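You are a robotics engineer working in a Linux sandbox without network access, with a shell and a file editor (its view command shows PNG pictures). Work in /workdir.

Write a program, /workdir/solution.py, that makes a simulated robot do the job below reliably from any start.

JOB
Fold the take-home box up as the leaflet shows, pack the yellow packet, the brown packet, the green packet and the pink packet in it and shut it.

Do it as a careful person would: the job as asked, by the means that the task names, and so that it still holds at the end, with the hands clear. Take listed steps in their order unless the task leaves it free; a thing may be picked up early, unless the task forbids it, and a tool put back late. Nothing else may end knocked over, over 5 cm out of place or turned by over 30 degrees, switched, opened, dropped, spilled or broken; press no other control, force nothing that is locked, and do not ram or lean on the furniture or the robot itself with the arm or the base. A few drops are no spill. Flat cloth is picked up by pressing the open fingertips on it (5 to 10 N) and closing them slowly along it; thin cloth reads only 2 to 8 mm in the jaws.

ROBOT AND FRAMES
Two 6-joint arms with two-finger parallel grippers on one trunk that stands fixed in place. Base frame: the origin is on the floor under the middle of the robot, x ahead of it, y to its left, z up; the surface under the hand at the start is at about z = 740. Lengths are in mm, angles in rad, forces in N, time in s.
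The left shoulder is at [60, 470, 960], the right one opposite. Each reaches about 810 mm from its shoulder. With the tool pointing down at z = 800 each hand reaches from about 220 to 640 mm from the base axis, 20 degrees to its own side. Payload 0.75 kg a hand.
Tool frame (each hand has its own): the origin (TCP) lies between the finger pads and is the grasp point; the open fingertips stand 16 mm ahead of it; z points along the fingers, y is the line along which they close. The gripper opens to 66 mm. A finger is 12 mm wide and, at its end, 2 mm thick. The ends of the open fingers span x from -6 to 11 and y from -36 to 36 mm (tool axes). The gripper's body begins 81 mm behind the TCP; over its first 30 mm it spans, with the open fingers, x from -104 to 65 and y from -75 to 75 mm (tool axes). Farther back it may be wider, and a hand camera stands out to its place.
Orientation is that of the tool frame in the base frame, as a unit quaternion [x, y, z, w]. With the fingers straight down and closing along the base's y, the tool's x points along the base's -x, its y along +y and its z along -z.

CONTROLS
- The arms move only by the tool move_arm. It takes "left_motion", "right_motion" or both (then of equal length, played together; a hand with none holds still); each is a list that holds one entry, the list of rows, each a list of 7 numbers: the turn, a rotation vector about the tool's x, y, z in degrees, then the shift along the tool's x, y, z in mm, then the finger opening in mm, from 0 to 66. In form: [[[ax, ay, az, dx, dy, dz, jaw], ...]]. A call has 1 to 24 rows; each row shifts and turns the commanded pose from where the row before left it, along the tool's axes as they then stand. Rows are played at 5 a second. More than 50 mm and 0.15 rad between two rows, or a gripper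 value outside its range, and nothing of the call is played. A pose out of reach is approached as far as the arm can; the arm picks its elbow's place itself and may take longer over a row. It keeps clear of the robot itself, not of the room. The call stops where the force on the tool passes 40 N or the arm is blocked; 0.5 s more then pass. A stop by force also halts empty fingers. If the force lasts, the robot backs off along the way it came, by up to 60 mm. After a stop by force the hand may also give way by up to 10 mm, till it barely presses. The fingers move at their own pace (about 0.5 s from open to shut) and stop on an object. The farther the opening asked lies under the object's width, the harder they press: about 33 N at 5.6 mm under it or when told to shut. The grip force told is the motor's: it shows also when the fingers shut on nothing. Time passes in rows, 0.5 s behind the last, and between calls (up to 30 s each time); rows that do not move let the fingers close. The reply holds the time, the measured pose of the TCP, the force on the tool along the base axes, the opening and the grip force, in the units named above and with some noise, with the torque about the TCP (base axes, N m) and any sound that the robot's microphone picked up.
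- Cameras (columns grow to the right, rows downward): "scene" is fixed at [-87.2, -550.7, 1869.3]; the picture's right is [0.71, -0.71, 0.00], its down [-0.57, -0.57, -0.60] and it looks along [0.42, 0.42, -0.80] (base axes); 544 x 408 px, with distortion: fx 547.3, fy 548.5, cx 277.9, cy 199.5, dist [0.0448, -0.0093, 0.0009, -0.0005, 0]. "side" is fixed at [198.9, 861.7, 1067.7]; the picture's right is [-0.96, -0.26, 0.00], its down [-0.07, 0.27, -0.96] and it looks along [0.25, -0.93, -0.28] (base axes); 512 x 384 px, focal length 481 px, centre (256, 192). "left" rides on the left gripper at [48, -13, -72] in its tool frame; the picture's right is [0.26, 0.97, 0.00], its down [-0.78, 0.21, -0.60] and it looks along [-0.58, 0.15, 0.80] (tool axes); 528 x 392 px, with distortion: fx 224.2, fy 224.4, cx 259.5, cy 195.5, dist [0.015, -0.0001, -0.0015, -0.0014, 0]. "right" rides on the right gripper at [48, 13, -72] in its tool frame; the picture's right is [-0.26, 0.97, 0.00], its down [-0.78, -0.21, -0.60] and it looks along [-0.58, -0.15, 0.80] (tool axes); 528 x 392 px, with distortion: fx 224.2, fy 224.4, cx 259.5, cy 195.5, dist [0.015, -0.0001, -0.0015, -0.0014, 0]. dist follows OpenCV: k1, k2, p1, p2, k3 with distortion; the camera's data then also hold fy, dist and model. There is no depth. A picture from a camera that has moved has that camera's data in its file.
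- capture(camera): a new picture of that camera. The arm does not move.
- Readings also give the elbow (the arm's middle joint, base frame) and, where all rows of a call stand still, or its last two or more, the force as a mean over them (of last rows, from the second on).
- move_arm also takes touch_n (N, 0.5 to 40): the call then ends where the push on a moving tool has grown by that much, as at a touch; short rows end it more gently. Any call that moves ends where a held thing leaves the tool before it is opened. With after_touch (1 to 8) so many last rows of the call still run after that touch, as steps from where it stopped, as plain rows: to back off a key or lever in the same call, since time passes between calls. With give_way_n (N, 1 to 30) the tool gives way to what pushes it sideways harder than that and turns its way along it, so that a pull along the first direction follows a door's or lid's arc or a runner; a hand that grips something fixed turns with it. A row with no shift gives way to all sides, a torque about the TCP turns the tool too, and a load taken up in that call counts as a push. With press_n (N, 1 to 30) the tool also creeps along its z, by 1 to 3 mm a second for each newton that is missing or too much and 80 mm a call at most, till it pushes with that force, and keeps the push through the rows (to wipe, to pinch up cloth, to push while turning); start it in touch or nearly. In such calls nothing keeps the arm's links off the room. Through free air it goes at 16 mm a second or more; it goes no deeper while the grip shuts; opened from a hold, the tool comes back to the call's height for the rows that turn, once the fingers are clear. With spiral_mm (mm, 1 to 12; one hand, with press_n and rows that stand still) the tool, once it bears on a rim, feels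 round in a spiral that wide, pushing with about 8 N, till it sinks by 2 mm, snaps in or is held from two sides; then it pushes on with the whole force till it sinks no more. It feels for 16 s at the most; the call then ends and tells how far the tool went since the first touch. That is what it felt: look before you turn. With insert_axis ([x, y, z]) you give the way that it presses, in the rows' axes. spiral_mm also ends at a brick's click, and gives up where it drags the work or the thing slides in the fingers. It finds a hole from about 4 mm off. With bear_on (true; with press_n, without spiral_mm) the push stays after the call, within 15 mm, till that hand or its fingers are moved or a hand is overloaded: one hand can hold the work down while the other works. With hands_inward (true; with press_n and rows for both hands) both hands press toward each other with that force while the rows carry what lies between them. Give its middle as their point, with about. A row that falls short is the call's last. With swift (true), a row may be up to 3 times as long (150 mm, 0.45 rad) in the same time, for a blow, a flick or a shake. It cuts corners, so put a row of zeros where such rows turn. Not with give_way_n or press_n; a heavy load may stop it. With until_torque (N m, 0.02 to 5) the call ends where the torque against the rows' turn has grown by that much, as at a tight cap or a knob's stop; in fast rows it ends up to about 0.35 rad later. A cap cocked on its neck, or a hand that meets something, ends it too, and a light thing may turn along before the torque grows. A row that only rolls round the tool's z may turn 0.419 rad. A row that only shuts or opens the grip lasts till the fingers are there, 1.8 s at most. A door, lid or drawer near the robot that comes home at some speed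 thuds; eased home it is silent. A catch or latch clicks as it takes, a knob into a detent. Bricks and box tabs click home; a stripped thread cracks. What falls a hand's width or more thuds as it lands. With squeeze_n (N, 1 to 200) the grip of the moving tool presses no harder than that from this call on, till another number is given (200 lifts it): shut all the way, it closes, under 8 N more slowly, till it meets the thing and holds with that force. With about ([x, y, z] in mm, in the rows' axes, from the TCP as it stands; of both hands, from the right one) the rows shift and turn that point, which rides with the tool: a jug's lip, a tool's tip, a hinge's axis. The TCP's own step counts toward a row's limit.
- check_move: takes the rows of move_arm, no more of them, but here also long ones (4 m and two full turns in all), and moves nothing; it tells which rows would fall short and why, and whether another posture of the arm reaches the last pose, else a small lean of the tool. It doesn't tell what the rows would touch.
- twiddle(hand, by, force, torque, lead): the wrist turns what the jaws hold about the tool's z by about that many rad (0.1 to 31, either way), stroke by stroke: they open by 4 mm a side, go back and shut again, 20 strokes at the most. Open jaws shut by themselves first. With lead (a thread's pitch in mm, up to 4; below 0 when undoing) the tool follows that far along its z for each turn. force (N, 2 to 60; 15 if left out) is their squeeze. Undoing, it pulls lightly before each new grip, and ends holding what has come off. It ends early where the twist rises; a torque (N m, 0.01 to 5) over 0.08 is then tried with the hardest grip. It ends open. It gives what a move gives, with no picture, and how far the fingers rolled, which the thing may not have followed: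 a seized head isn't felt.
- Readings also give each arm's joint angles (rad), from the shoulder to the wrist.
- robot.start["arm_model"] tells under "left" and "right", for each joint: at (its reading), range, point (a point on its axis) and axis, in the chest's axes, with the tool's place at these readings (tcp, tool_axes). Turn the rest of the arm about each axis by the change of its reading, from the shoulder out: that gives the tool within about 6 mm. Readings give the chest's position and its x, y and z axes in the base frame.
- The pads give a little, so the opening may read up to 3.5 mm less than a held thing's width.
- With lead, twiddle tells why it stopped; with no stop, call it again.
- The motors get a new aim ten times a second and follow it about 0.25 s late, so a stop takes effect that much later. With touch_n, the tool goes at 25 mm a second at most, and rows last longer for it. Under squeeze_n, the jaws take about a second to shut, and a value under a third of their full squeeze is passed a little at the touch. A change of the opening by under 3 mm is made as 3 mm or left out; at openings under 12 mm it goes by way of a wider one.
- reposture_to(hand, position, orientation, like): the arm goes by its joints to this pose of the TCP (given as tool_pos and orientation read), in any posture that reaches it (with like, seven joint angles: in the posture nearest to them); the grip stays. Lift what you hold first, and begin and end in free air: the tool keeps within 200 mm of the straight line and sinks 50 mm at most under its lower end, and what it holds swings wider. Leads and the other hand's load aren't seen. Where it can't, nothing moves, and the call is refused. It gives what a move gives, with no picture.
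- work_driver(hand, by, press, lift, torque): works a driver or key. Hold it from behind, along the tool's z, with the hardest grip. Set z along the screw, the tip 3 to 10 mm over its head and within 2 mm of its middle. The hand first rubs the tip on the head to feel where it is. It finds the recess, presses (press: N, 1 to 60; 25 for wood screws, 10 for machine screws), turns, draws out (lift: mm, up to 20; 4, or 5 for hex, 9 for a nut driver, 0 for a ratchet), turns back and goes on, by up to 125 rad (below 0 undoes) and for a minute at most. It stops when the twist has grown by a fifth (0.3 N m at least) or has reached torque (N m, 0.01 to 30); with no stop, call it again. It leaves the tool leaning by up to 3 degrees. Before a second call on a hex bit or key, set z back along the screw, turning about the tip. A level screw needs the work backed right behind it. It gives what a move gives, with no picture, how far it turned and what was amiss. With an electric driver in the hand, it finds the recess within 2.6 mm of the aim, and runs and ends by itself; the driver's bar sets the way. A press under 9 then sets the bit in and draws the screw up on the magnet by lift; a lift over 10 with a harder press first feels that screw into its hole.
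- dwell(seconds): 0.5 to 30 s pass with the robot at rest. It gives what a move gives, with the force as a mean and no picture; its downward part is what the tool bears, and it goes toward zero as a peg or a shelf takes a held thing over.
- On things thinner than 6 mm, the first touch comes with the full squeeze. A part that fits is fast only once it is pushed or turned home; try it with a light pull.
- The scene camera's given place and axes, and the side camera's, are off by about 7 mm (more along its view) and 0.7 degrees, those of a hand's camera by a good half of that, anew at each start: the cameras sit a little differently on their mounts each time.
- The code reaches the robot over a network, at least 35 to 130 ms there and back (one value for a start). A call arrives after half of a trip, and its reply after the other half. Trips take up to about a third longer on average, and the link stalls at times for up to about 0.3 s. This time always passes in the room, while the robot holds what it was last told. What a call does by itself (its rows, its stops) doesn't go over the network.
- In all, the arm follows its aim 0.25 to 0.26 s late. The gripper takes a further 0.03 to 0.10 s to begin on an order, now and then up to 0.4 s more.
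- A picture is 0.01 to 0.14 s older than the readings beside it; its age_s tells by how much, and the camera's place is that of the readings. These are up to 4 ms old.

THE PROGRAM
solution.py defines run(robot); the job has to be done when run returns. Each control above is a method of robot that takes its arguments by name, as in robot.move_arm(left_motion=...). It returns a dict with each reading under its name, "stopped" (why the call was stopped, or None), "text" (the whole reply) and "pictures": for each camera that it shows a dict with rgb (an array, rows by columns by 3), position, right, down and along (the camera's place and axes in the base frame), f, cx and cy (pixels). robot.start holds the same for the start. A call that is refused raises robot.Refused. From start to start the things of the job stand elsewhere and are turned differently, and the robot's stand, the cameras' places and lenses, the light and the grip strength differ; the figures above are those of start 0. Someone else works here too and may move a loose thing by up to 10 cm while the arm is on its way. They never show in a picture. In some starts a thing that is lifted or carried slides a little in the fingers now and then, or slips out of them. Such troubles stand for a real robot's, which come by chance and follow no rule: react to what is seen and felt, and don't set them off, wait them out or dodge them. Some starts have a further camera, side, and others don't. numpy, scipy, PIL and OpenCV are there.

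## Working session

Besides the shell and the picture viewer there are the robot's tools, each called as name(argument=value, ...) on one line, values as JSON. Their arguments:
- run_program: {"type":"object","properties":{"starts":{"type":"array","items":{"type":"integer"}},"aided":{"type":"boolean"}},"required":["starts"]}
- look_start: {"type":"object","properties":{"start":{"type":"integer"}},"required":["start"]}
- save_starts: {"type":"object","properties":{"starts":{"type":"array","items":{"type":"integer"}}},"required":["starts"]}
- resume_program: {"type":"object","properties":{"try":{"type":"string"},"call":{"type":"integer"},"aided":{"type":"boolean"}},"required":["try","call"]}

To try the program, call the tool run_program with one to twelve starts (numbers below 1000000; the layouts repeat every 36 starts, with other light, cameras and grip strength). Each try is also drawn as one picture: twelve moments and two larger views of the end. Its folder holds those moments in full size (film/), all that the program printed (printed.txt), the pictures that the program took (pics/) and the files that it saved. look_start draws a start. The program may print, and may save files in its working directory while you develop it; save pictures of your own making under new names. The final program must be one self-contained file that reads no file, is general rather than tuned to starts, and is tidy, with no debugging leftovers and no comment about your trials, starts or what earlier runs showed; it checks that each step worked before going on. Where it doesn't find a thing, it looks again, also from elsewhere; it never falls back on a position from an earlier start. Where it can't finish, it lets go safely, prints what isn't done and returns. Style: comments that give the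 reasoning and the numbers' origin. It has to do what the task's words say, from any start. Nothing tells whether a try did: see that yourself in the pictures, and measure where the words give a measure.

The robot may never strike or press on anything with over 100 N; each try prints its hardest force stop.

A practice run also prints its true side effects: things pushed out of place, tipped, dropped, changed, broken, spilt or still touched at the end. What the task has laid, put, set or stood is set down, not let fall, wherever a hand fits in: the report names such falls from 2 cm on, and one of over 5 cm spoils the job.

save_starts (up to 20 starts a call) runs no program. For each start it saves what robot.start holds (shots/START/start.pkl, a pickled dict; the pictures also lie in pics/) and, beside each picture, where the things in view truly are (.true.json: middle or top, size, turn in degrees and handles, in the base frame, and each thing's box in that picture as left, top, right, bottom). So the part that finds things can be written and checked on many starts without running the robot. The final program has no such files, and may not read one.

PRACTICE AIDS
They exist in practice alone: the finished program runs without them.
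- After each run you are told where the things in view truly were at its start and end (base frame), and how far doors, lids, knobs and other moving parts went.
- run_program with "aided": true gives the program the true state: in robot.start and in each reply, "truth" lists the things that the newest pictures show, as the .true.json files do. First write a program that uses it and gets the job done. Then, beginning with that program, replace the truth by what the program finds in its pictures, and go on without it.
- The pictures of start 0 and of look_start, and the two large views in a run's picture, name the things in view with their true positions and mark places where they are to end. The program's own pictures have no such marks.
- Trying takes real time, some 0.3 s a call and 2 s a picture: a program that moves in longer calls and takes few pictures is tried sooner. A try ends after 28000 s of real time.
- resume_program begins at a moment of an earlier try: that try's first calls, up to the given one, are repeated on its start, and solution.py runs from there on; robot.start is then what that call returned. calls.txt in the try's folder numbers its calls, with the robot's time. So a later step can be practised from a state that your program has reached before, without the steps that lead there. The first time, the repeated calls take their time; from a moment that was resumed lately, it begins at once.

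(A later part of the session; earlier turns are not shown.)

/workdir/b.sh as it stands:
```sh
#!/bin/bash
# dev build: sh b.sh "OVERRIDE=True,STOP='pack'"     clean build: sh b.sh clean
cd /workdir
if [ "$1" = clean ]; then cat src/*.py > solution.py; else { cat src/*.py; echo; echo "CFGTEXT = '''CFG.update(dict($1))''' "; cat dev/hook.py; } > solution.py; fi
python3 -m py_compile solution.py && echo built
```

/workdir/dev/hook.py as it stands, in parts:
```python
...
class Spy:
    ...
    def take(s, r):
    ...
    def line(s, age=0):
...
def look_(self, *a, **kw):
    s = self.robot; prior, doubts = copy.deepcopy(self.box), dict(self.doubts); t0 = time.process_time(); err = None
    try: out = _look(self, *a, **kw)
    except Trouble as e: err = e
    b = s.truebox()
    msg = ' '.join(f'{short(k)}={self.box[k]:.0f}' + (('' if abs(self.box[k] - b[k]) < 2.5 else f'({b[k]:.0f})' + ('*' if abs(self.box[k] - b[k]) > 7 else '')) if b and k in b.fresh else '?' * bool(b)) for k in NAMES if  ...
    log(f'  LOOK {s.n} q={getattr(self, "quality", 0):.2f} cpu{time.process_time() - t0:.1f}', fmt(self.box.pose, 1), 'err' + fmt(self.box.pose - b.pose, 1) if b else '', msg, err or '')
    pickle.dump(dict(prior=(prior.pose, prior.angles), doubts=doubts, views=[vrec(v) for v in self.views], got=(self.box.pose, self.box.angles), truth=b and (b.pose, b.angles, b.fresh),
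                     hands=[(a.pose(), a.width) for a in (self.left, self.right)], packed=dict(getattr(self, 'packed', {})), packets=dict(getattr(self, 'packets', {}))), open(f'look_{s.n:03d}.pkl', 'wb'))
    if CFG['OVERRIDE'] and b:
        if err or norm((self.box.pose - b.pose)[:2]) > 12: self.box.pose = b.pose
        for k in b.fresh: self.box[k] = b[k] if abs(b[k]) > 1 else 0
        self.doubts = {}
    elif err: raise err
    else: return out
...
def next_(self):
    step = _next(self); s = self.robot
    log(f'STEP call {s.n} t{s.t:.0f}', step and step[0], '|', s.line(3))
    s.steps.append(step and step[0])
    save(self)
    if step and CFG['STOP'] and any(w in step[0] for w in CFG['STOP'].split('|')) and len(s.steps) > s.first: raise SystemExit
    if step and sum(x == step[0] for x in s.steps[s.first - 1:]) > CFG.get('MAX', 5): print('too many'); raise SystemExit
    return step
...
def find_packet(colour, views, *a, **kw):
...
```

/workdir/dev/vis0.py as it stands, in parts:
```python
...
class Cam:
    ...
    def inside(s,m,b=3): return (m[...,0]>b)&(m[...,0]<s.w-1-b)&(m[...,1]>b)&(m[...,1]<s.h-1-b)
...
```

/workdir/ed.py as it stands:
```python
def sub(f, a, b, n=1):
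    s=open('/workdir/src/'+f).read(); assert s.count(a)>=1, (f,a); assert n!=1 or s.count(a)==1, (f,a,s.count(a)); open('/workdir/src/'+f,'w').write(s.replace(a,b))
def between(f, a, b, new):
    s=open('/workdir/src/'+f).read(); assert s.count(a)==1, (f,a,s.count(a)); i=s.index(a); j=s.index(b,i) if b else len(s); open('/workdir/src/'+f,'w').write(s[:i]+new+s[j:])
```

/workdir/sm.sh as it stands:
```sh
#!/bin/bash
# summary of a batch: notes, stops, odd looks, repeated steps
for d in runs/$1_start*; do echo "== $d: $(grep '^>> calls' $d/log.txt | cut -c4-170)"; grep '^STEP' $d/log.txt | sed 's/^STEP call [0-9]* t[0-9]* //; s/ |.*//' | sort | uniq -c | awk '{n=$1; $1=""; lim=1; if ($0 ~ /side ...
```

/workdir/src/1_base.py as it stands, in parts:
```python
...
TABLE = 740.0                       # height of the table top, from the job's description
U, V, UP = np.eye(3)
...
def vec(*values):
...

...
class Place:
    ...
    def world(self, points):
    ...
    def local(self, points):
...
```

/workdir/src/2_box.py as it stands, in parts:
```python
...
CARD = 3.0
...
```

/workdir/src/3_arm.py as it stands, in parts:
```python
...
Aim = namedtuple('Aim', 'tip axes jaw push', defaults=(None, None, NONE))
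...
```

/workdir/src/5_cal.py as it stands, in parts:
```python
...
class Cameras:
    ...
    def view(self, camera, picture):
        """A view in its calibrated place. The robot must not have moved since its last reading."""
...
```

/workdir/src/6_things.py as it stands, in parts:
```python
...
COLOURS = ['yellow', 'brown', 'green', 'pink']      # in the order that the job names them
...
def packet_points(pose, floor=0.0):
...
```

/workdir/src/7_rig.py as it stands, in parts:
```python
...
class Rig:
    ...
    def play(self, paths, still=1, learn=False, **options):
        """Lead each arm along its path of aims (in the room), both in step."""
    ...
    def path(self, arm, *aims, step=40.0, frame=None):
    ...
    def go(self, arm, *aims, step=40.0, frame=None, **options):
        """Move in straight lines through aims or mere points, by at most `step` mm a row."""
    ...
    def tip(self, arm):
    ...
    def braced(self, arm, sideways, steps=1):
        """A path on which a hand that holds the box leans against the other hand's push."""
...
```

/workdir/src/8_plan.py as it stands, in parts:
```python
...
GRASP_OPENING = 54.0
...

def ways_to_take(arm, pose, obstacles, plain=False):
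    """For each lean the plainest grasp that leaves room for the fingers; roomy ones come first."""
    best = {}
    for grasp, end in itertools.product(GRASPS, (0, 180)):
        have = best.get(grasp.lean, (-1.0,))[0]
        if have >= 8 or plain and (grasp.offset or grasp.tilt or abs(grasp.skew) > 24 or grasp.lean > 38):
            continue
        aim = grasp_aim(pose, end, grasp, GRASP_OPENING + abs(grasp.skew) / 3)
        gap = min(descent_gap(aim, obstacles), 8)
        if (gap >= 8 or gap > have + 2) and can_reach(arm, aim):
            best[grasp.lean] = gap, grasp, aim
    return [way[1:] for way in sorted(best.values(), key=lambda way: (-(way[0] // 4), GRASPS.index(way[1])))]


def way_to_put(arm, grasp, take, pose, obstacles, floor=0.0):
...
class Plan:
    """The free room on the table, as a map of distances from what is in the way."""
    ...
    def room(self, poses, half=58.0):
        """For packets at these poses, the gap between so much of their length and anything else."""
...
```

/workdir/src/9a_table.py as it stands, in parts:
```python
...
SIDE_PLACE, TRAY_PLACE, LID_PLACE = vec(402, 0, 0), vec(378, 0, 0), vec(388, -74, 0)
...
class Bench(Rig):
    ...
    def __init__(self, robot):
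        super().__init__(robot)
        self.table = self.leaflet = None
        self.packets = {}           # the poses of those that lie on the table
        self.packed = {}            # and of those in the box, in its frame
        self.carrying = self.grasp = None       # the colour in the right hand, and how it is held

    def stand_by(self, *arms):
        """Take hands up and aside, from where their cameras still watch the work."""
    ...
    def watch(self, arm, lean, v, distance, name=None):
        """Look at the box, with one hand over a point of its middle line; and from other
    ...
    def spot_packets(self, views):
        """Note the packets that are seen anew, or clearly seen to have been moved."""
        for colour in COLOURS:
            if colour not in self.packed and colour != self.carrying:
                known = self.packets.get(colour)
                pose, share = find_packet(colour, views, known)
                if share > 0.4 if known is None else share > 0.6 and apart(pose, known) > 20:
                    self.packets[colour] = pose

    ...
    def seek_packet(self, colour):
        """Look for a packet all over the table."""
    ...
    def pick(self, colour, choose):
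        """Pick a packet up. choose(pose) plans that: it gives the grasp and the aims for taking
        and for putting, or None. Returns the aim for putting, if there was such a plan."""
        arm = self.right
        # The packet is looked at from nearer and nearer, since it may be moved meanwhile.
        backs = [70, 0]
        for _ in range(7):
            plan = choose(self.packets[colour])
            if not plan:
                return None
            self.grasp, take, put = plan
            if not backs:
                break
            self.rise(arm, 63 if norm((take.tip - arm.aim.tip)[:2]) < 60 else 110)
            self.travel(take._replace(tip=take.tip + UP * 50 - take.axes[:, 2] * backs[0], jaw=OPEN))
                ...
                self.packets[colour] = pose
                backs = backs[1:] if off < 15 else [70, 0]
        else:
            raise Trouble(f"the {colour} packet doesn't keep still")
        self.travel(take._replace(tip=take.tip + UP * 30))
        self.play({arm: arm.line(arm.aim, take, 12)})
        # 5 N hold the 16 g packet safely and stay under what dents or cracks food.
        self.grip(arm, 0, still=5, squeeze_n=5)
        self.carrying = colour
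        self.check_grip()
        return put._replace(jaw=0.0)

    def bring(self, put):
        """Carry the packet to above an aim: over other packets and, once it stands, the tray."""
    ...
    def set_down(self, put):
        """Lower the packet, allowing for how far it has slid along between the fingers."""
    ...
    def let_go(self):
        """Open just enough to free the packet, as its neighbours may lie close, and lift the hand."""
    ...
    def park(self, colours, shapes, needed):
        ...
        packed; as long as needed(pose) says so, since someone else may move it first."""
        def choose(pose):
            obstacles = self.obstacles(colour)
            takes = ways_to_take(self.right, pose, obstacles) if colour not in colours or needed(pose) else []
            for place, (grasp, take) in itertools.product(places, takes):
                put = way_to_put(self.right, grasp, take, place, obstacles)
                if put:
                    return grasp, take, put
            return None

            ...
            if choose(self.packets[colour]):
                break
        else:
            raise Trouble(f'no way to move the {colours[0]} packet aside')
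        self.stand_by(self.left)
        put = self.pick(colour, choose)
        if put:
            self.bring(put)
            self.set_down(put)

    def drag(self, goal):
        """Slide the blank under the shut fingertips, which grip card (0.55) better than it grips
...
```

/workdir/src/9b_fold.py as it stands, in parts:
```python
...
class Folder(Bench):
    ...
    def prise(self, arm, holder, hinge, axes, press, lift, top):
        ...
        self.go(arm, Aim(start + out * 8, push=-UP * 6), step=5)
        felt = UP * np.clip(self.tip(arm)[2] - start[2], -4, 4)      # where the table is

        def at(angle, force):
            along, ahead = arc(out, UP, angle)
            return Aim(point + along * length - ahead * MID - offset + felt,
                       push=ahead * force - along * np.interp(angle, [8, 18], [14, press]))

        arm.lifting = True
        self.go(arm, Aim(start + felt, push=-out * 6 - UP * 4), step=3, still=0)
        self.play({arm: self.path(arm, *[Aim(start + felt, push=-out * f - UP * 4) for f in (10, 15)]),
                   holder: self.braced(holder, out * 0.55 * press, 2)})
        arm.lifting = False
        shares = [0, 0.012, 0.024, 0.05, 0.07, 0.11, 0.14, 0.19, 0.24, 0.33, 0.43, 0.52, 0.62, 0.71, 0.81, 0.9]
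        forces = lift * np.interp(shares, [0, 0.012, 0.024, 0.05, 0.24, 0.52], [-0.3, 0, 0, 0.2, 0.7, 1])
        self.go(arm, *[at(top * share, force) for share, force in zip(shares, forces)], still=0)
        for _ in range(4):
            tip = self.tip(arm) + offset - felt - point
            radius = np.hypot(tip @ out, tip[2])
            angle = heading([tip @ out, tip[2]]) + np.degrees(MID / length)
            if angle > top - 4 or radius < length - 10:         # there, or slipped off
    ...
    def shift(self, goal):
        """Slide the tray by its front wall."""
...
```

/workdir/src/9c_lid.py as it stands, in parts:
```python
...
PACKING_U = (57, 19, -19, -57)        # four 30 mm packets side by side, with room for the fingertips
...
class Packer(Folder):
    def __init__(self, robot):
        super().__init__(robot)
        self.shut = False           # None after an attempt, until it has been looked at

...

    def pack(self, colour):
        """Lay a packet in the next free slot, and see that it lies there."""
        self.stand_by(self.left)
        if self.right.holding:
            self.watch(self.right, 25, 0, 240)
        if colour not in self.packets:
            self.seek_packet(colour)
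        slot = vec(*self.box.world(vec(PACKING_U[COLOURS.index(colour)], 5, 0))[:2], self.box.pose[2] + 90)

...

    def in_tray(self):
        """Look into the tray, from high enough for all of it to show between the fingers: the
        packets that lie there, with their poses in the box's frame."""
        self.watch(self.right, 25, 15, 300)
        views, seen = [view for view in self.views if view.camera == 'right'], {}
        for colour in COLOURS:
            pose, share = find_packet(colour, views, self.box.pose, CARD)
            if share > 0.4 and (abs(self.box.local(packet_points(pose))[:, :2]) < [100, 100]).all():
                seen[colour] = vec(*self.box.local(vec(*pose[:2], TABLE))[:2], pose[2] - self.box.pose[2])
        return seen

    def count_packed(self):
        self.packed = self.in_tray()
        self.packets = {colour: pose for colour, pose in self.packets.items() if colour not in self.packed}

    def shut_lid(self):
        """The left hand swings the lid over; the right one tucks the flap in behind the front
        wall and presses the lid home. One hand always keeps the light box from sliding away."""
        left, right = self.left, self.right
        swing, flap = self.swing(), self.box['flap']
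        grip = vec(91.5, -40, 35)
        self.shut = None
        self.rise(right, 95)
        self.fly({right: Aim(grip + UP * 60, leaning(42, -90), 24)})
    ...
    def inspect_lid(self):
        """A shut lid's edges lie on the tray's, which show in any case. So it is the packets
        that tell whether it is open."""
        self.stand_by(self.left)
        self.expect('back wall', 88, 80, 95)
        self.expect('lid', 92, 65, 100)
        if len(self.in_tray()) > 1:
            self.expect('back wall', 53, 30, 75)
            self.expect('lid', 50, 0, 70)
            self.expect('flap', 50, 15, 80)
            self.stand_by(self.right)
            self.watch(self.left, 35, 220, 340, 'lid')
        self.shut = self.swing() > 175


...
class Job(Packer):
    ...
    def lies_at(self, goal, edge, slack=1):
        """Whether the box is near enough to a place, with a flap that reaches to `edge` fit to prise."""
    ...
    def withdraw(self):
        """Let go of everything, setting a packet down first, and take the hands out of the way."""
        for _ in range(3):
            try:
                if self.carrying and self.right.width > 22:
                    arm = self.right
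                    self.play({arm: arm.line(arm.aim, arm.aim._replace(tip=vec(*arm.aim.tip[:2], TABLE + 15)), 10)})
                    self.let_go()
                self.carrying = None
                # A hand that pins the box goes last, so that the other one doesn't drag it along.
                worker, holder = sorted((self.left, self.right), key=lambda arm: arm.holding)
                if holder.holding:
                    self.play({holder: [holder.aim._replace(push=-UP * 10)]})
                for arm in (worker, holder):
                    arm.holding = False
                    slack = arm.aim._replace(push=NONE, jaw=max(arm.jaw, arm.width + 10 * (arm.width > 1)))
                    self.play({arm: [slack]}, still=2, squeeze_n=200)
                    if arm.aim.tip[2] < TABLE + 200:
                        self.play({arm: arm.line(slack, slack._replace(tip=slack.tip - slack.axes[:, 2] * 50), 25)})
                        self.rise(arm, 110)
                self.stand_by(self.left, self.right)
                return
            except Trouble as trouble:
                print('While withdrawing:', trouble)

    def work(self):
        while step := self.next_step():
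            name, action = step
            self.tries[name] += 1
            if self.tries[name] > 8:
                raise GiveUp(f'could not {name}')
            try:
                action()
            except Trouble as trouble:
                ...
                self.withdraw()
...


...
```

```bash
cd /workdir; for r in runs/06[34]_start*; do awk -v r=$r '/^STEP/{p=($0~/near wing|near side/); n=0; if(p) print r, $0} p&&/prise:/{n++; if(n>=3&&n<=6) print} p&&/!!/{print}' $r/log.txt | sed 's/R\[.*//; s/|.*//' | cut -c1-110 | awk '/STEP/{h=$1" "$8" "$9; next} /prise/{s=s" | "$4" "$5" "$6" "$7" "$8" "$9" "$10; k++; if(k==4){print h s; s="";k=0}} /!!/{print h " STOP " s; s="";k=0}' | sed 's/runs.06//; s/w66//g; s/_start/ /' ; done | sort -k4,4 | cut -c1-200
```

```text
3 0 near side | L[-111 12 6]d[-1 2 0]F[-2 4 13] | L[-104 10 6]d[-1 0 0]F[-11 7 11] | L[-101 10 6]d[1 1 0]F[-24 7 13] | L[-94 10 32]d[-0 0 -2]F[-15 2 1]
3 10 near side STOP 
3 10 near side STOP 
3 10 near side STOP 
3 10 near side STOP 
3 10 near side STOP 
3 10 near side STOP 
3 10 near side STOP 
3 10 near side STOP 
3 10 near side STOP 
3 10 near side | L[-110 9 18]d[1 -0 13]F[0 -1 2] | L[-90 9 24]d[12 1 14]F[-3 4 1] | L[-74 13 26]d[29 4 16]F[-2 3 1] | L[-66 12 59]d[27 3 21]F[-1 1 -2]
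3 10 near side | L[-111 12 30]d[-1 3 24]F[1 -1 1] | L[-92 12 36]d[10 3 26]F[-2 4 0] | L[-76 15 39]d[27 6 29]F[-1 3 0] | L[-68 13 68]d[25 4 30]F[-0 1 -3]
3 10 near side | L[-111 13 31]d[-0 4 26]F[-0 -1 1] | L[-93 12 37]d[9 3 28]F[-3 4 -0] | L[-77 15 40]d[25 5 31]F[-2 4 1] | L[-69 12 69]d[24 3 31]F[-1 -1 -3]
3 10 near side | L[-111 16 31]d[-0 7 26]F[1 -1 2] | L[-94 15 37]d[8 5 27]F[-3 4 1] | L[-79 17 39]d[23 7 30]F[-1 2 2] | L[-70 13 67]d[24 4 30]F[-0 1 -3]
3 10 near side | L[-113 20 30]d[-3 10 24]F[0 -1 3] | L[-97 17 36]d[6 8 27]F[-2 4 1] | L[-80 20 39]d[22 11 29]F[-2 3 1] | L[-71 15 66]d[23 6 28]F[-1 0 -2]
3 2 near side STOP 
3 2 near side STOP 
3 2 near side STOP 
3 2 near side STOP 
3 2 near side STOP 
3 2 near side STOP 
3 2 near side STOP 
3 2 near side STOP 
3 2 near side STOP 
3 2 near side STOP 
3 2 near side | L[-111 14 28]d[-1 4 22]F[0 -1 2] | L[-94 14 33]d[8 5 23]F[-3 4 0] | L[-78 18 34]d[24 8 25]F[-2 3 2] | L[-70 16 64]d[24 6 27]F[-1 1 -3]
3 2 near side | L[-112 15 17]d[-1 5 12]F[-1 3 2] | L[-90 11 27]d[13 1 18]F[-3 3 1] | L[-74 16 29]d[29 5 19]F[-2 3 1] | L[-66 13 61]d[28 3 23]F[-2 1 -3]
3 2 near side | L[-112 8 18]d[-1 -2 12]F[0 0 2] | L[-93 13 21]d[9 3 11]F[-2 3 -0] | L[-76 15 25]d[26 4 15]F[-1 2 1] | L[-66 12 58]d[28 2 20]F[-1 1 -3]
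3 2 near side | L[-114 17 28]d[-3 8 23]F[-0 1 2] | L[-97 16 34]d[5 6 25]F[-1 4 0] | L[-79 19 37]d[23 10 28]F[-3 3 2] | L[-71 15 66]d[23 5 28]F[-1 1 -3]
3 2 near side | L[-115 25 31]d[-4 15 25]F[-0 0 3] | L[-97 22 37]d[5 13 27]F[-2 5 -0] | L[-81 24 38]d[22 14 29]F[-3 3 1] | L[-73 21 65]d[20 11 27]F[-0 1 -3]
3 6 near side | L[-112 14 2]d[-1 2 -4]F[1 -1 2] | L[-101 13 2]d[2 1 0]F[-10 11 6] | L[-101 14 1]d[2 2 -1]F[-21 7 4] | L[-88 13 33]d[5 2 3]F[-14 5 2]
3 8 near side | L[-110 13 7]d[1 5 1]F[-3 9 15] | L[-104 12 6]d[-1 4 -1]F[-9 8 10] | L[-101 12 6]d[1 3 -0]F[-20 13 11] | L[-94 11 30]d[-1 3 -4]F[-16 3 0]
4 1 near side | L[-112 15 -0]d[-2 5 -6]F[-0 -2 3] | L[-100 13 -1]d[2 3 -2]F[-12 7 7] | L[-100 14 -1]d[3 4 -2]F[-20 10 6] | L[-91 13 27]d[2 3 -3]F[-14 4 1]
4 10 near side | L[-113 14 1]d[-2 4 -4]F[-0 -1 5] | L[-102 12 2]d[1 2 -0]F[-11 9 8] | L[-101 12 1]d[1 2 -1]F[-21 6 8] | L[-93 12 27]d[0 2 -3]F[-15 3 0]
4 11 near side | L[-113 15 4]d[-2 3 -1]F[-1 4 16] | L[-100 13 6]d[2 2 1]F[-8 7 6] | L[-99 13 6]d[3 2 1]F[-19 6 8] | L[-94 13 27]d[-1 1 -6]F[-16 2 -2]
4 12 near side | L[-112 14 6]d[-2 2 0]F[-2 4 16] | L[-100 15 6]d[2 3 -1]F[-9 5 5] | L[-100 14 6]d[2 3 -0]F[-22 10 10] | L[-87 14 39]d[7 3 5]F[-14 4 4]
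4 13 near side | L[-112 12 7]d[-1 2 1]F[-4 8 16] | L[-102 11 7]d[1 1 -0]F[-11 6 7] | L[-102 12 6]d[1 1 -1]F[-22 7 9] | L[-93 10 34]d[0 -1 -2]F[-16 1 2]
4 14 near side | L[-111 12 5]d[-0 3 -1]F[-0 5 19] | L[-102 11 6]d[0 2 0]F[-10 8 14] | L[-100 11 5]d[2 2 0]F[-23 7 10] | L[-92 11 31]d[1 2 -2]F[-16 2 0]
4 4 near side | L[-112 13 7]d[-2 2 1]F[-2 6 16] | L[-103 11 7]d[-1 -0 1]F[-13 9 17] | L[-100 12 7]d[2 0 1]F[-22 8 8] | L[-95 12 29]d[-1 0 -5]F[-16 0 -1]
4 5 near side | L[-111 13 7]d[-1 3 1]F[-4 10 22] | L[-101 11 7]d[2 0 1]F[-9 4 8] | L[-100 11 7]d[3 0 1]F[-22 7 12] | L[-93 11 30]d[0 0 -4]F[-17 0 0]
3 0 near wing | L[-99 217 6]d[-2 2 0]F[-1 3 13]w65 | L[-89 217 6]d[-0 1 0]F[-10 4 7] | L[-88 216 6]d[0 0 0]F[-23 8 10] | L[-81 216 26]d[0 1 -3]F[-19 0 1]
3 6 near wing STOP  | L[-97 220 7]d[-1 3 1]F[-4 9 20] | L[-95 220 7]d[-6 3 -0]F[-17 9 20]
3 6 near wing | L[-90 218 7]d[-1 1 0]F[-0 0 1] | L[-98 219 7]d[-2 1 1]F[-1 5 15] | L[-94 218 7]d[-5 0 0]F[-16 8 17] | L[-89 217 7]d[-1 -0 1]F[-24 9 14]
3 8 near wing | L[-102 218 5]d[-5 3 -0]F[-3 9 17] | L[-97 217 5]d[-8 1 0]F[-19 10 16] | L[-88 216 6]d[0 1 0]F[-24 11 15] | L[-84 218 20]d[-3 2 -8]F[-17 1 -4]
4 10 near wing | L[-99 218 1]d[-3 2 -5]F[0 -1 2] | L[-88 217 1]d[1 1 -1]F[-13 6 6] | L[-88 217 1]d[1 1 -1]F[-21 8 8] | L[-82 218 19]d[-1 2 -5]F[-19 3 0]
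4 11 near wing STOP  | L[-99 217 5]d[-11 2 -0]F[-1 4 9] | L[-99 217 5]d[-3 1 -1]F[-2 5 14] | L[-99 216 5]d[-11 -0 -0]F[-22 16 24]
4 11 near wing STOP  | L[-99 217 5]d[-2 3 -1]F[-3 11 18]
4 11 near wing | L[-95 215 5]d[-7 -1 -0]F[0 0 1] | L[-98 219 5]d[-1 1 -1]F[-1 6 14] | L[-95 218 5]d[-7 1 -0]F[-11 5 4] | L[-87 218 5]d[1 1 0]F[-23 6 14]
4 12 near wing | L[-99 219 6]d[-2 2 0]F[-1 8 19] | L[-97 218 6]d[-9 1 0]F[-19 13 21] | L[-87 217 6]d[1 0 0]F[-23 7 13] | L[-81 218 25]d[1 1 -3]F[-18 -1 0]
4 13 near wing | L[-99 217 6]d[-2 1 0]F[-4 3 17] | L[-95 215 7]d[-6 -1 1]F[-6 3 3] | L[-87 214 7]d[1 -1 0]F[-21 9 12] | L[-82 215 25]d[-1 -1 -4]F[-19 0 -0]
4 4 near wing | L[-96 217 7]d[0 1 1]F[-1 7 16] | L[-88 218 7]d[0 2 -0]F[-9 3 6] | L[-87 219 7]d[1 2 -0]F[-22 7 12] | L[-82 218 24]d[-0 2 -6]F[-18 -0 -3]
4 5 near wing | L[-99 219 6]d[-2 2 0]F[-3 6 17] | L[-89 216 7]d[-1 -1 0]F[-11 5 14] | L[-87 216 6]d[1 -1 0]F[-22 7 12] | L[-82 217 21]d[-1 1 -7]F[-17 0 -3]
```

```bash
cd /workdir; python3 - <<'E'
from ed import sub, between
between('9b_fold.py',"        arm.lifting = True\n        self.go(arm, Aim(start + felt","        arm.lifting = False",'''        down = -UP * (1.5 if out[0] < 0 else 4)     # sliding away from the robot, a finger digs in by itself
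        arm.lifting = True
        self.go(arm, Aim(start + out * 7 + felt, push=down), Aim(start + felt, push=down - out * 6), step=3, still=0)
        self.play({arm: self.path(arm, *[Aim(start + felt, push=-out * f - UP * 3) for f in (10, 15)]),
                   holder: self.braced(holder, out * 0.55 * press, 2)})
''')
sub('9b_fold.py',"push=-out * f - UP * 3)","push=down - out * f)")
E
sed -n '/def unbend/,/def shift/p' src/9b_fold.py | tail -n +16
```

```text
        self.go(arm, at(now), start, still=0)

    def raise_flap(self, name):
        """Take a side, a wing or the lid's flap a stage nearer to its angle."""
        left, right, flap, panel = self.left, self.right, FLAPS[name], PANELS[name]
        side = name.endswith('side')
        spot, over = ((5, -5), 20) if side else ((0, 200), 240)
        if not right.holding:
            self.rise(left, 75)
            self.fly({left: viewing(leaning(40, 90), 0, over + 30, 250)})
        if self.hold(right, *spot, leaning(35, -85) if side else leaning(36, -92), 20):
            self.look()
        now = self.box[name]
        # The push goes through the holding fingertips, or the box would turn about them; the
        # hands then pass each other by a finger's breadth.
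        u, v = self.tip(right)[:2] + [0, 17 if now < 10 else 35]
        if name == 'flap':
            point, axes = vec(u, *panel.crease[1:]), across(-12, 15)
        else:
            s = panel.out[0]
            point, axes = vec(panel.crease[0], v, MID), turn(V, 7 * s) @ leaning(30 if s > 0 else 20, 90)
        hinge = Hinge(point, panel.out, panel.length)
        if now < 10:
            self.expect(name, 16, 0, 40)
            self.prise(left, right, hinge, axes, *((14, 5.5) if side else (15, 6.2)), 44)
        elif now < flap.low:
            self.expect(name, flap.best, 10, 115)
            for ear in ('front ear', 'back ear') if side else ():
                ear = name.replace('side', ear)
                self.expect(ear, self.box[ear] or -38, -60, 110)    # the table bends it back
            top = flap.best / SET
            if now > 45:
                top = min(self.farthest.get(name, now / SET) + (flap.best - now) / SET, 168)
            self.farthest[name] = self.bend(left, right, hinge, axes, now, top, flap.resistance)
        else:
            self.expect(name, flap.best, 30, 125)
            self.unbend(left, hinge, axes, now, flap.best)
        self.watch(left, 40, over, 230, name)

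    def fold_ear(self, name):
        """Pinch an ear from above and swing it in about its crease. Pushing wouldn't do, as the
        side that carries it is softer than it is."""
        front = 'front' in name
        arm, holder = (self.right, self.left) if front else (self.left, self.right)
        view = arm, 30, -112 if front else 112, 235, name
        if front and not holder.holding:
            self.stand_by(arm)
        if self.hold(holder, 0, *((45, leaning(33, 90)) if front else (-50, leaning(35, -90))), 12) or name in self.doubts:
            self.watch(*view)
        side = PANELS[PANELS[name].parent]
        up, inward = arc(side.out, UP, 88)
        foot = vec(side.crease[0], *PANELS[name].crease[1:])

        def at(angle, sign):
            along, ahead = arc(PANELS[name].out, inward, angle)
            return Aim(foot + up * 27 + along * 36, np.c_[np.cross(sign * ahead, -up), sign * ahead, -up])

        # Of the two ways round for the jaws, take the one that keeps the wrist off its stops.
        # Even so it can't follow an ear that is bent far back: the shutting jaws bring that in.
        now = self.box[name]
        angles = np.linspace(max(now, -15), 150, 12)
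        sign = min((1, -1), key=lambda s: abs(arm.posture(self.to_room(at(angles.mean(), s), arm.aim))[0][5]))
        start = at(angles[0], sign)._replace(tip=at((now + angles[0]) / 2, sign).tip)
        self.expect(name, 85, -60, 115)
        self.rise(arm, 80)
        self.fly({arm: start._replace(tip=start.tip + UP * 55, jaw=56 if angles[0] < 50 else 36)})
        self.go(arm, start, step=15, learn=True)
        self.go(arm, at(angles[0], sign)._replace(jaw=0), still=3)
        if arm.width > 0.5:
            self.go(arm, *[at(angle, sign) for angle in angles[1:]])
            self.wait(2.5)
            self.go(arm, *[at(angle, sign) for angle in np.linspace(150, 98, 5)[1:]], still=0)
        self.grip(arm, 24)
        self.watch(*view)

    def front_edge(self):
        """From the front's lowest crease to the middle of its free edge."""
        edge = self.box.outlines()[NAMES.index('inner wall')][2:].mean(0)
        return self.box.local(edge) - PANELS['front wall'].crease

    def rolled(self):
        return self.box['wall top'] + self.box['inner wall']

    def fold_front(self):
        """Take the front a stage on: off the table, up, or over the ears and home."""
        left, right = self.left, self.right
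        if not left.holding:
            self.stand_by(right)
        if self.hold(left, 0, 38, leaning(33, 90), 19 if self.box['front wall'] < 25 else 12):
            self.watch(right, 30, -90, 220, 'front wall')
        wall, rolled, edge = self.box['front wall'], self.rolled(), self.front_edge()
        hinge = Hinge(PANELS['front wall'].crease, -V, norm(edge))
        if edge[2] < 45 and rolled < 55 or wall < 15:
            self.expect('front wall', 2 if edge[2] < 8 else 45, 0, 75)
            self.expect('inner wall', 8, -3, 30)
            self.box['wall top'] = 8
            if edge[2] < 8:     # pressed on its edge, the front curls at its two weak creases
                self.prise(right, left, Hinge(PANELS['wall top'].crease, -V, 46.6), across(8, 8), 9, 3.5, 52)
            else:
                self.raise_front(hinge)
            self.watch(right, 30, -90, 220, 'front wall')
            return
        # Let go, the wall springs back to about 50 degrees, unless its tabs are in their slots.
        standing, self.clicks = wall > 80, 0
        self.expect('front wall', 89, 25, 95)
        self.expect('inner wall', 90, 0, 100)
        self.box['wall top'] = 90
        if standing:
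            self.fly({right: Aim(vec(0, -76, 70), across(0), 36)})
        else:
            self.roll_front(hinge, heading([-edge[1], edge[2]]), wall, rolled)
        self.lock_front()
        if self.clicks or standing:
            # A press on the wall's top seats the tabs fully.
            self.go(right, Aim(vec(0, -81, 62), across(0), 0), still=2)
            self.go(right, vec(0, -81, 48), Aim(vec(0, -81, 46), push=-UP * 18), step=5, still=2)
        self.watch(right, 30, -55, 220, 'front wall')
        self.locked = self.box['front wall'] > 80 and (self.clicks >= 2 or standing)

    def raise_front(self, hinge):
        (point, out, length), axes = hinge, across(14, 15)
        offset, aims = finger(axes, out, OPEN), []
        for angle in range(10, 105, 12):
            (along, ahead), face = arc(out, UP, angle), arc(out, UP, max(angle, 72))[0]
            aims.append(Aim(point + along * length - ahead * MID - face * np.interp(angle, [10, 60], [11, 20]) - offset,
                            push=ahead * 3 - along * max(0, (60 - angle) / 12)))
        self.fly({self.right: Aim(point + out * (length + 9) + UP * 60 - offset, axes, OPEN)})
        self.go(self.right, point + out * (length + 7) + UP * 4 - offset, step=15, learn=True)
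        self.go(self.right, *aims, still=8)
        self.go(self.right, aims[-1].tip + UP * 25 + out * 5, still=0)

    def roll_front(self, hinge, chord, wall, rolled):
        """Stand the front up against the ears and roll its upper part down behind them: the inner
        finger turns it over while the outer one keeps the wall upright."""
        arm, (point, out, length), axes = self.right, hinge, across(42)
        # The inner wall's angle from flat, the hand's lean, and the opening that keeps the outer
        # finger at the wall.
        stages = [(90, 42, 43), (105, 42, 43), (120, 42, 43), (135, 42, 43), (150, 36, 46), (165, 28, 45),
                  (180, 20, 42), (195, 14, 39), (210, 8, 35), (225, 4, 31)]
        if rolled < 55:     # still straight enough for the inner finger to push it up near its edge
            jaw, side, radius, first = 43, V, length - 11, chord - 15
        else:               # it passes under the inner finger while the outer one pushes the wall
            jaw, side, radius, first, stages = OPEN, out, 35, wall - 25, stages[4:]
        aims = []
        for angle in np.linspace(first, 90, 6):
            along, ahead = arc(out, UP, angle)
            tip = point + along * radius - ahead * 3
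            opening = np.clip((tip[2] - 6) * 1.5, 0, jaw) if side is V else jaw     # clear of the table
            aims.append(Aim(tip - finger(axes, side, opening), axes, opening,
                            ahead * (3 if side is V else 6) * (angle > first + 15)))
        self.fly({arm: aims[0]._replace(tip=vec(0, aims[0].tip[1] - 15, 105))})
        self.go(arm, aims[0].tip - V * 5, learn=True)
        self.go(arm, *aims[1:])
        aims = []
        for angle, lean, jaw in stages:
            along, ahead = arc(out, UP, angle)
            crease = point + UP * 43.1 + out * MID + arc(out, UP, min(angle, 180))[0] * 6.7
            push = vec(0, np.interp(angle, [90, 120, 150, 180], [3, 3.5, 2, 0]), 8 * ahead[2])
            if rolled >= 55:    # only the outer finger has to push, until the inner one gets there
                push = V * 5 + UP * push[2] * np.clip((angle - 80 - min(rolled, 115)) / 30, 0, 1)
            aims.append(Aim(crease + along * 29 - ahead * 2.5 - finger(across(lean), V, jaw), across(lean), jaw, push))
        if rolled >= 55:        # the jaws are quicker than the arm, and mustn't shove the box
            self.go(arm, self.box.local(arm.aim.tip) + out * 4, aims[0], step=3)
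        for part in filter(None, (aims[:-6], aims[-6:-3], aims[-3:])):
            self.slide(arm, *part)

    def lock_front(self):
        """Pinch the double wall at its foot, and slide the fingers down it till the tabs click."""
        arm, foot = self.right, vec(0, -82, 10)
        self.slide(arm, Aim(foot + V * 10, across(0), 36), step=4, still=2)
        for jaw in (26, 20, 14, 0):
            self.slide(arm, Aim(foot + V * (max(jaw, 10) / 2 - 6), jaw=jaw), still=2)
        # The tabs may stick on the base. Leaning the hand lifts the inner wall against the outer one.
        for lean in (8, 12, 16):
            if arm.width < 11.5:    # two layers of card and the ears between them
                break
            for axes in (across(lean), across(0)):
                self.slide(arm, Aim(foot, axes), still=5)
        self.press(self.left, 6)
        self.slide(arm, Aim(foot), still=2, squeeze_n=12)
        for force in (8, 12, 16, 19, 22):
            if self.clicks >= 2 or not 5 < arm.width < 13:
                break
            self.slide(arm, Aim(foot - UP * 2, push=-UP * force))
        self.slide(arm, Aim(self.tip(arm)))
        self.slide(arm, Aim(self.tip(arm), jaw=28), still=2, squeeze_n=200)
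        self.rise(arm, 62)

    def shift(self, goal):
```

```bash
cd /workdir; grep -B5 -A1 -h -E "left the tool|not in the hand" runs/06[1-6]*/log.txt | grep -v -E "PACKET|lock_front|roll_front|LOOK|MISS" | cut -c1-150 | grep -B4 -E "Trouble" | head -70
```

```text
   479  748 lead:1400            R[193 -43 41]d[-0 2 2]F[-9 -6 1]w54 T[391 -72 1] ns=90 fs=90 fbe=86 fw=89 wt=81 iw=98 bw=40 l=6 fwg=97 fl=55 
   480  750 pick:1454            R[192 -45 7]d[-1 -1 -2]F[-5 -4 1]w54 T[391 -72 1] ns=90 fs=90 fbe=86 fw=89 wt=81 iw=98 bw=40 l=6 fwg=97 fl=55 
   481  752 pick:1456            R[195 -44 16]d[2 1 7]F[10 7 -0]w26 T[391 -72 1] ns=90 fs=90 fbe=86 fw=89 wt=81 iw=98 bw=40 l=6 fwg=97 fl=55 
   482  754 bring:1464           R[195 -45 83]d[1 -1 9]F[-3 -2 -1]w0 T[391 -72 1] fs=90 fbe=86 fw=89 wt=81 iw=98 bw=40 l=6 nwg=90 fwg=97 fl=55 P[0 -4 
>> Trouble when trying to pack the pink packet: the pink packet is not in the hand
--
   521  806 pick:1466            R[131 -113 2]d[-0 -1 -7]F[-3 -2 -0]w32 T[392 -78 0] ns=90 nfe=90 fs=90 ffe=90 fbe=86 fw=89 wt=81 iw=98 bw=40 fl=56 
   522  807 bring:1474           R[130 -114 73]d[-1 -1 -1]F[2 1 -2]w27 T[392 -78 0] ns=90 nfe=90 fs=90 ffe=90 fbe=86 fw=89 wt=81 iw=98 bw=40 fl=56 P[7
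     !! 523 stopped in row 1 (right hand): the held thing left the tool; the commanded pose is now the measured one ['stopped in row 1 (right hand): t
   523  808 travel:1418          R[132 -113 76]d[189 -118 2]F[-0 -1 0]w1 T[392 -78 0] ns=90 nfe=90 fs=90 ffe=90 fbe=86 fw=89 wt=81 iw=98 bw=40 fl=56 P
>> Trouble when trying to pack the pink packet: stopped in row 1 (right hand): the held thing left the tool; the commanded pose is now the measured on
--
   568  884 travel:1451          R[59 14 61]d[0 4 2]F[1 1 1]w64 T[388 -83 1] ns=89 nbe=85 fs=90 ffe=90 fbe=85 fw=89 wt=84 iw=95 bw=39 fwg=96 
   570  885 travel:1451          R[58 12 39]d[-0 2 0]F[1 3 2]w64 T[388 -83 1] ns=89 nfe=90 nbe=85 fs=90 ffe=90 fbe=85 fw=89 wt=84 iw=95 bw=39 
   571  887 pick:1497            R[67 12 37]d[9 2 28]F[-5 -7 20]w62 T[388 -83 1] ns=89 nbe=85 fs=89 ffe=90 fbe=84 fw=89 wt=84 iw=95 bw=39 fwg=96 
   572  893 pick:1499            R[68 12 28]d[10 2 19]F[-2 -3 14]w1 T[388 -76 1] ns=89 nfe=90 nbe=85 fs=89 ffe=90 fbe=84 fw=89 wt=84 iw=95 bw=38 
>> Trouble when trying to pack the yellow packet: the yellow packet is not in the hand
--
    68  108 pick:1497            R[133 -154 10]d[1 1 1]F[-5 -5 2]w66 T[427 -43 -15]  
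    69  112 pick:1499            R[134 -154 10]d[3 0 1]F[-1 -1 3]w33 T[427 -43 -15]  
     !! 70 stopped in row 3 (right hand): the held thing left the tool; the commanded pose is now the measured one ['stopped in row 3 (right hand): th
    70  114 bring:1507           R[134 -154 55]d[2 0 7]F[-1 -0 0]w10 T[427 -43 -15]  P[-37 9 -43]/0/-9
>> Trouble when trying to move the brown packet aside: stopped in row 3 (right hand): the held thing left the tool; the commanded pose is now the meas
--
   464  740 travel:1451          R[88 -172 59]d[-0 2 0]F[1 -0 2]w66 T[395 -83 -3] ns=90 nfe=90 fs=90 ffe=90 fbe=86 fw=89 wt=91 iw=88 nwg=89 fl=58 
   466  742 travel:1451          R[87 -173 40]d[-0 2 1]F[2 0 1]w54 T[395 -83 -3] ns=90 nfe=90 fs=90 ffe=90 fbe=86 fw=89 wt=91 iw=88 nwg=89 fl=58 
   467  743 pick:1497            R[85 -177 8]d[-2 -2 -1]F[-3 -1 2]w54 T[395 -83 -3] ns=90 nfe=90 fs=90 ffe=90 fbe=86 fw=89 wt=91 iw=88 nwg=89 fl=58 
   468  748 pick:1499            R[86 -177 6]d[-1 -2 -3]F[-3 -1 1]w0 T[395 -83 -3] ns=90 nfe=90 fs=90 ffe=90 fbe=86 fw=89 wt=91 iw=88 nwg=89 fl=58 
>> Trouble when trying to pack the green packet: the green packet is not in the hand
```

```bash
cd /workdir; python3 - <<'E'
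from ed import sub, between
between('9c_lid.py',"    def pack(self, colour):","        def choose(pose):",'''    def slot(self, colour):
        return vec(*self.box.world(vec(PACKING_U[COLOURS.index(colour)], 5, 0))[:2], self.box.pose[2] + 90)

    def pack(self, colour):
        """Lay a packet in its slot."""
        self.counted = False
        self.stand_by(self.left)
        if colour not in self.packets:
            self.seek_packet(colour)
        slot = self.slot(colour)

''')
sub('9c_lid.py',"""        self.set_down(put)
        self.count_packed()
""","""        self.set_down(put)
""")
sub('9c_lid.py',"        self.shut = False           # None","        self.counted = False        # whether the tray has been looked into since a packet was moved\n        self.shut = False           # None")
between('9c_lid.py',"    def in_tray(self):","    def shut_lid",'''    def in_tray(self):
        """Look into the tray, from high enough for all of it to show between the fingers: the
        packets that lie there, with their poses."""
        self.watch(self.right, 25, 15, 300)
        views, seen = [view for view in self.views if view.camera == 'right'], {}
        for colour in COLOURS:
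            pose, share = find_packet(colour, views, self.box.pose, CARD)
            if share > 0.4 and (abs(self.box.local(packet_points(pose))[:, :2]) < 100).all():
                seen[colour] = pose
        return seen

    def count_packed(self):
        """A packet that has fallen across the slots of later ones has to be laid anew."""
        seen = self.in_tray()
        wanted = [self.slot(colour) for colour in COLOURS if colour not in seen]
        self.packed = [colour for colour, pose in seen.items()
                       if not wanted or Plan([packet_points(pose)]).room(wanted, 45).min() > -12]
        self.packets = {colour: pose for colour, pose in {**self.packets, **seen}.items()
                        if colour not in self.packed}
        self.counted = True

''')
sub('9c_lid.py',"""        for colour in COLOURS:
            if colour not in self.packed:
                return f'pack""","""        if self.shut is False and not self.lies_at(LID_PLACE, 0, 3):
            return 'slide the tray back into reach', lambda: self.shift(LID_PLACE)
        if not self.counted:
            return 'look into the tray', self.count_packed
        for colour in COLOURS:
            if colour not in self.packed:
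                return f'pack""")
sub('9a_table.py',"""        self.packed = {}            # and of those in the box, in its frame
        self.carrying = self.grasp = None       # the colour in the right hand, and how it is held""","""        self.packed = []            # the colours of those in the box
        self.carrying = None        # the colour of the one in the right hand,
        self.grasp = self.taken = None          # how it is held, and the aim at which it was taken""")
sub('9a_table.py',"        self.carrying = colour\n","        self.carrying, self.taken = colour, take._replace(jaw=0.0)\n")
sub('9c_lid.py',"""                    arm = self.right
                    self.play({arm: arm.line(arm.aim, arm.aim._replace(tip=vec(*arm.aim.tip[:2], TABLE + 15)), 10)})
                    self.let_go()
""","""                    self.bring(self.taken)
                    self.set_down(self.taken)
""")
sub('9c_lid.py','"""Let go of everything, setting a packet down first, and','"""Let go of everything, putting a packet back first, and')
sub('9c_lid.py',"if self.tries[name] > 8:","if self.tries[name] > 8 + 12 * (action == self.count_packed):")
sub('8_plan.py','''def ways_to_take(arm, pose, obstacles, plain=False):''','''def ways_to_take(arm, pose, obstacles, plain=False, opening=GRASP_OPENING):''')
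sub('8_plan.py',"grasp, GRASP_OPENING + abs(grasp.skew) / 3)","grasp, opening + abs(grasp.skew) / 3)")
sub('8_plan.py',"""            best[grasp.lean] = gap, grasp, aim
""","""            best[grasp.lean] = gap, grasp, aim
    if not best and not plain and opening > 42:     # hemmed in: with less play, then
        return ways_to_take(arm, pose, obstacles, opening=42)
""")
E
grep -n "packed" src/*.py dev/hook.py | cut -c1-170; sed -i "s/packed=dict(getattr(self, 'packed', {}))/packed=list(getattr(self, 'packed', []))/; s/if step and sum(x == step\[0\]/if step and 'look into' not in step[0] and sum(x == step[0]/" dev/hook.py; sed -i 's/if (\$0 ~ \/front wall\/) lim=3;/if ($0 ~ \/front wall\/) lim=4; if ($0 ~ \/look into\/) lim=5; if ($0 ~ \/blank into\/) lim=3;/' sm.sh; sh b.sh "MAX=6"
```

```text
src/9a_table.py:20:        self.packed = []            # the colours of those in the box
src/9a_table.py:96:            if colour not in self.packed and colour != self.carrying:
src/9a_table.py:225:        packed; as long as needed(pose) says so, since someone else may move it first."""
src/9c_lid.py:126:    def count_packed(self):
src/9c_lid.py:130:        self.packed = [colour for colour, pose in seen.items()
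src/9c_lid.py:133:                        if colour not in self.packed}
src/9c_lid.py:264:            return 'look into the tray', self.count_packed
src/9c_lid.py:266:            if colour not in self.packed:
src/9c_lid.py:306:            if self.tries[name] > 8 + 12 * (action == self.count_packed):
src/9c_lid.py:321:        print('The box is folded, packed and shut.')
dev/hook.py:103:                     hands=[(a.pose(), a.width) for a in (self.left, self.right)], packed=dict(getattr(self, 'packed', {})), packets=dict(getattr(self, 'p
built
```

```bash
cd /workdir; python3 - <<'E'
from ed import sub, between
between('9c_lid.py',"    def in_tray(self):","        wanted = [self.slot",'''    def inside(self, pose):
        return (abs(self.box.local(packet_points(pose))[:, :2]) < 100).all()

    def in_tray(self, expected=()):
        """The poses of the packets in the tray, seen from high enough for all of it to show
        between the fingers; and from other places too, while one that is expected is missing."""
        seen = {}
        self.stand_by(self.left)
        for lean, v, distance in ((25, 15, 300), (8, 0, 340), (40, 25, 300)):
            self.watch(self.right, lean, v, distance)
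            views = [view for view in self.views if view.camera == 'right']
            for colour in COLOURS:
                pose, share = find_packet(colour, views, self.box.pose, CARD)
                if share > 0.4 and self.inside(pose):
                    seen.setdefault(colour, pose)
            if all(colour in seen for colour in expected):
                break
        return seen

    def count_packed(self):
        """A packet that has fallen across the slots of later ones has to be laid anew."""
        seen = self.in_tray([c for c in COLOURS if c not in self.packets or self.inside(self.packets[c])])
''')
sub('9c_lid.py',"""        that tell whether it is open.\"\"\"
        self.stand_by(self.left)
""","""        that tell whether it is open.\"\"\"
""")
E
sh b.sh "MAX=6"
```

```text
built
```

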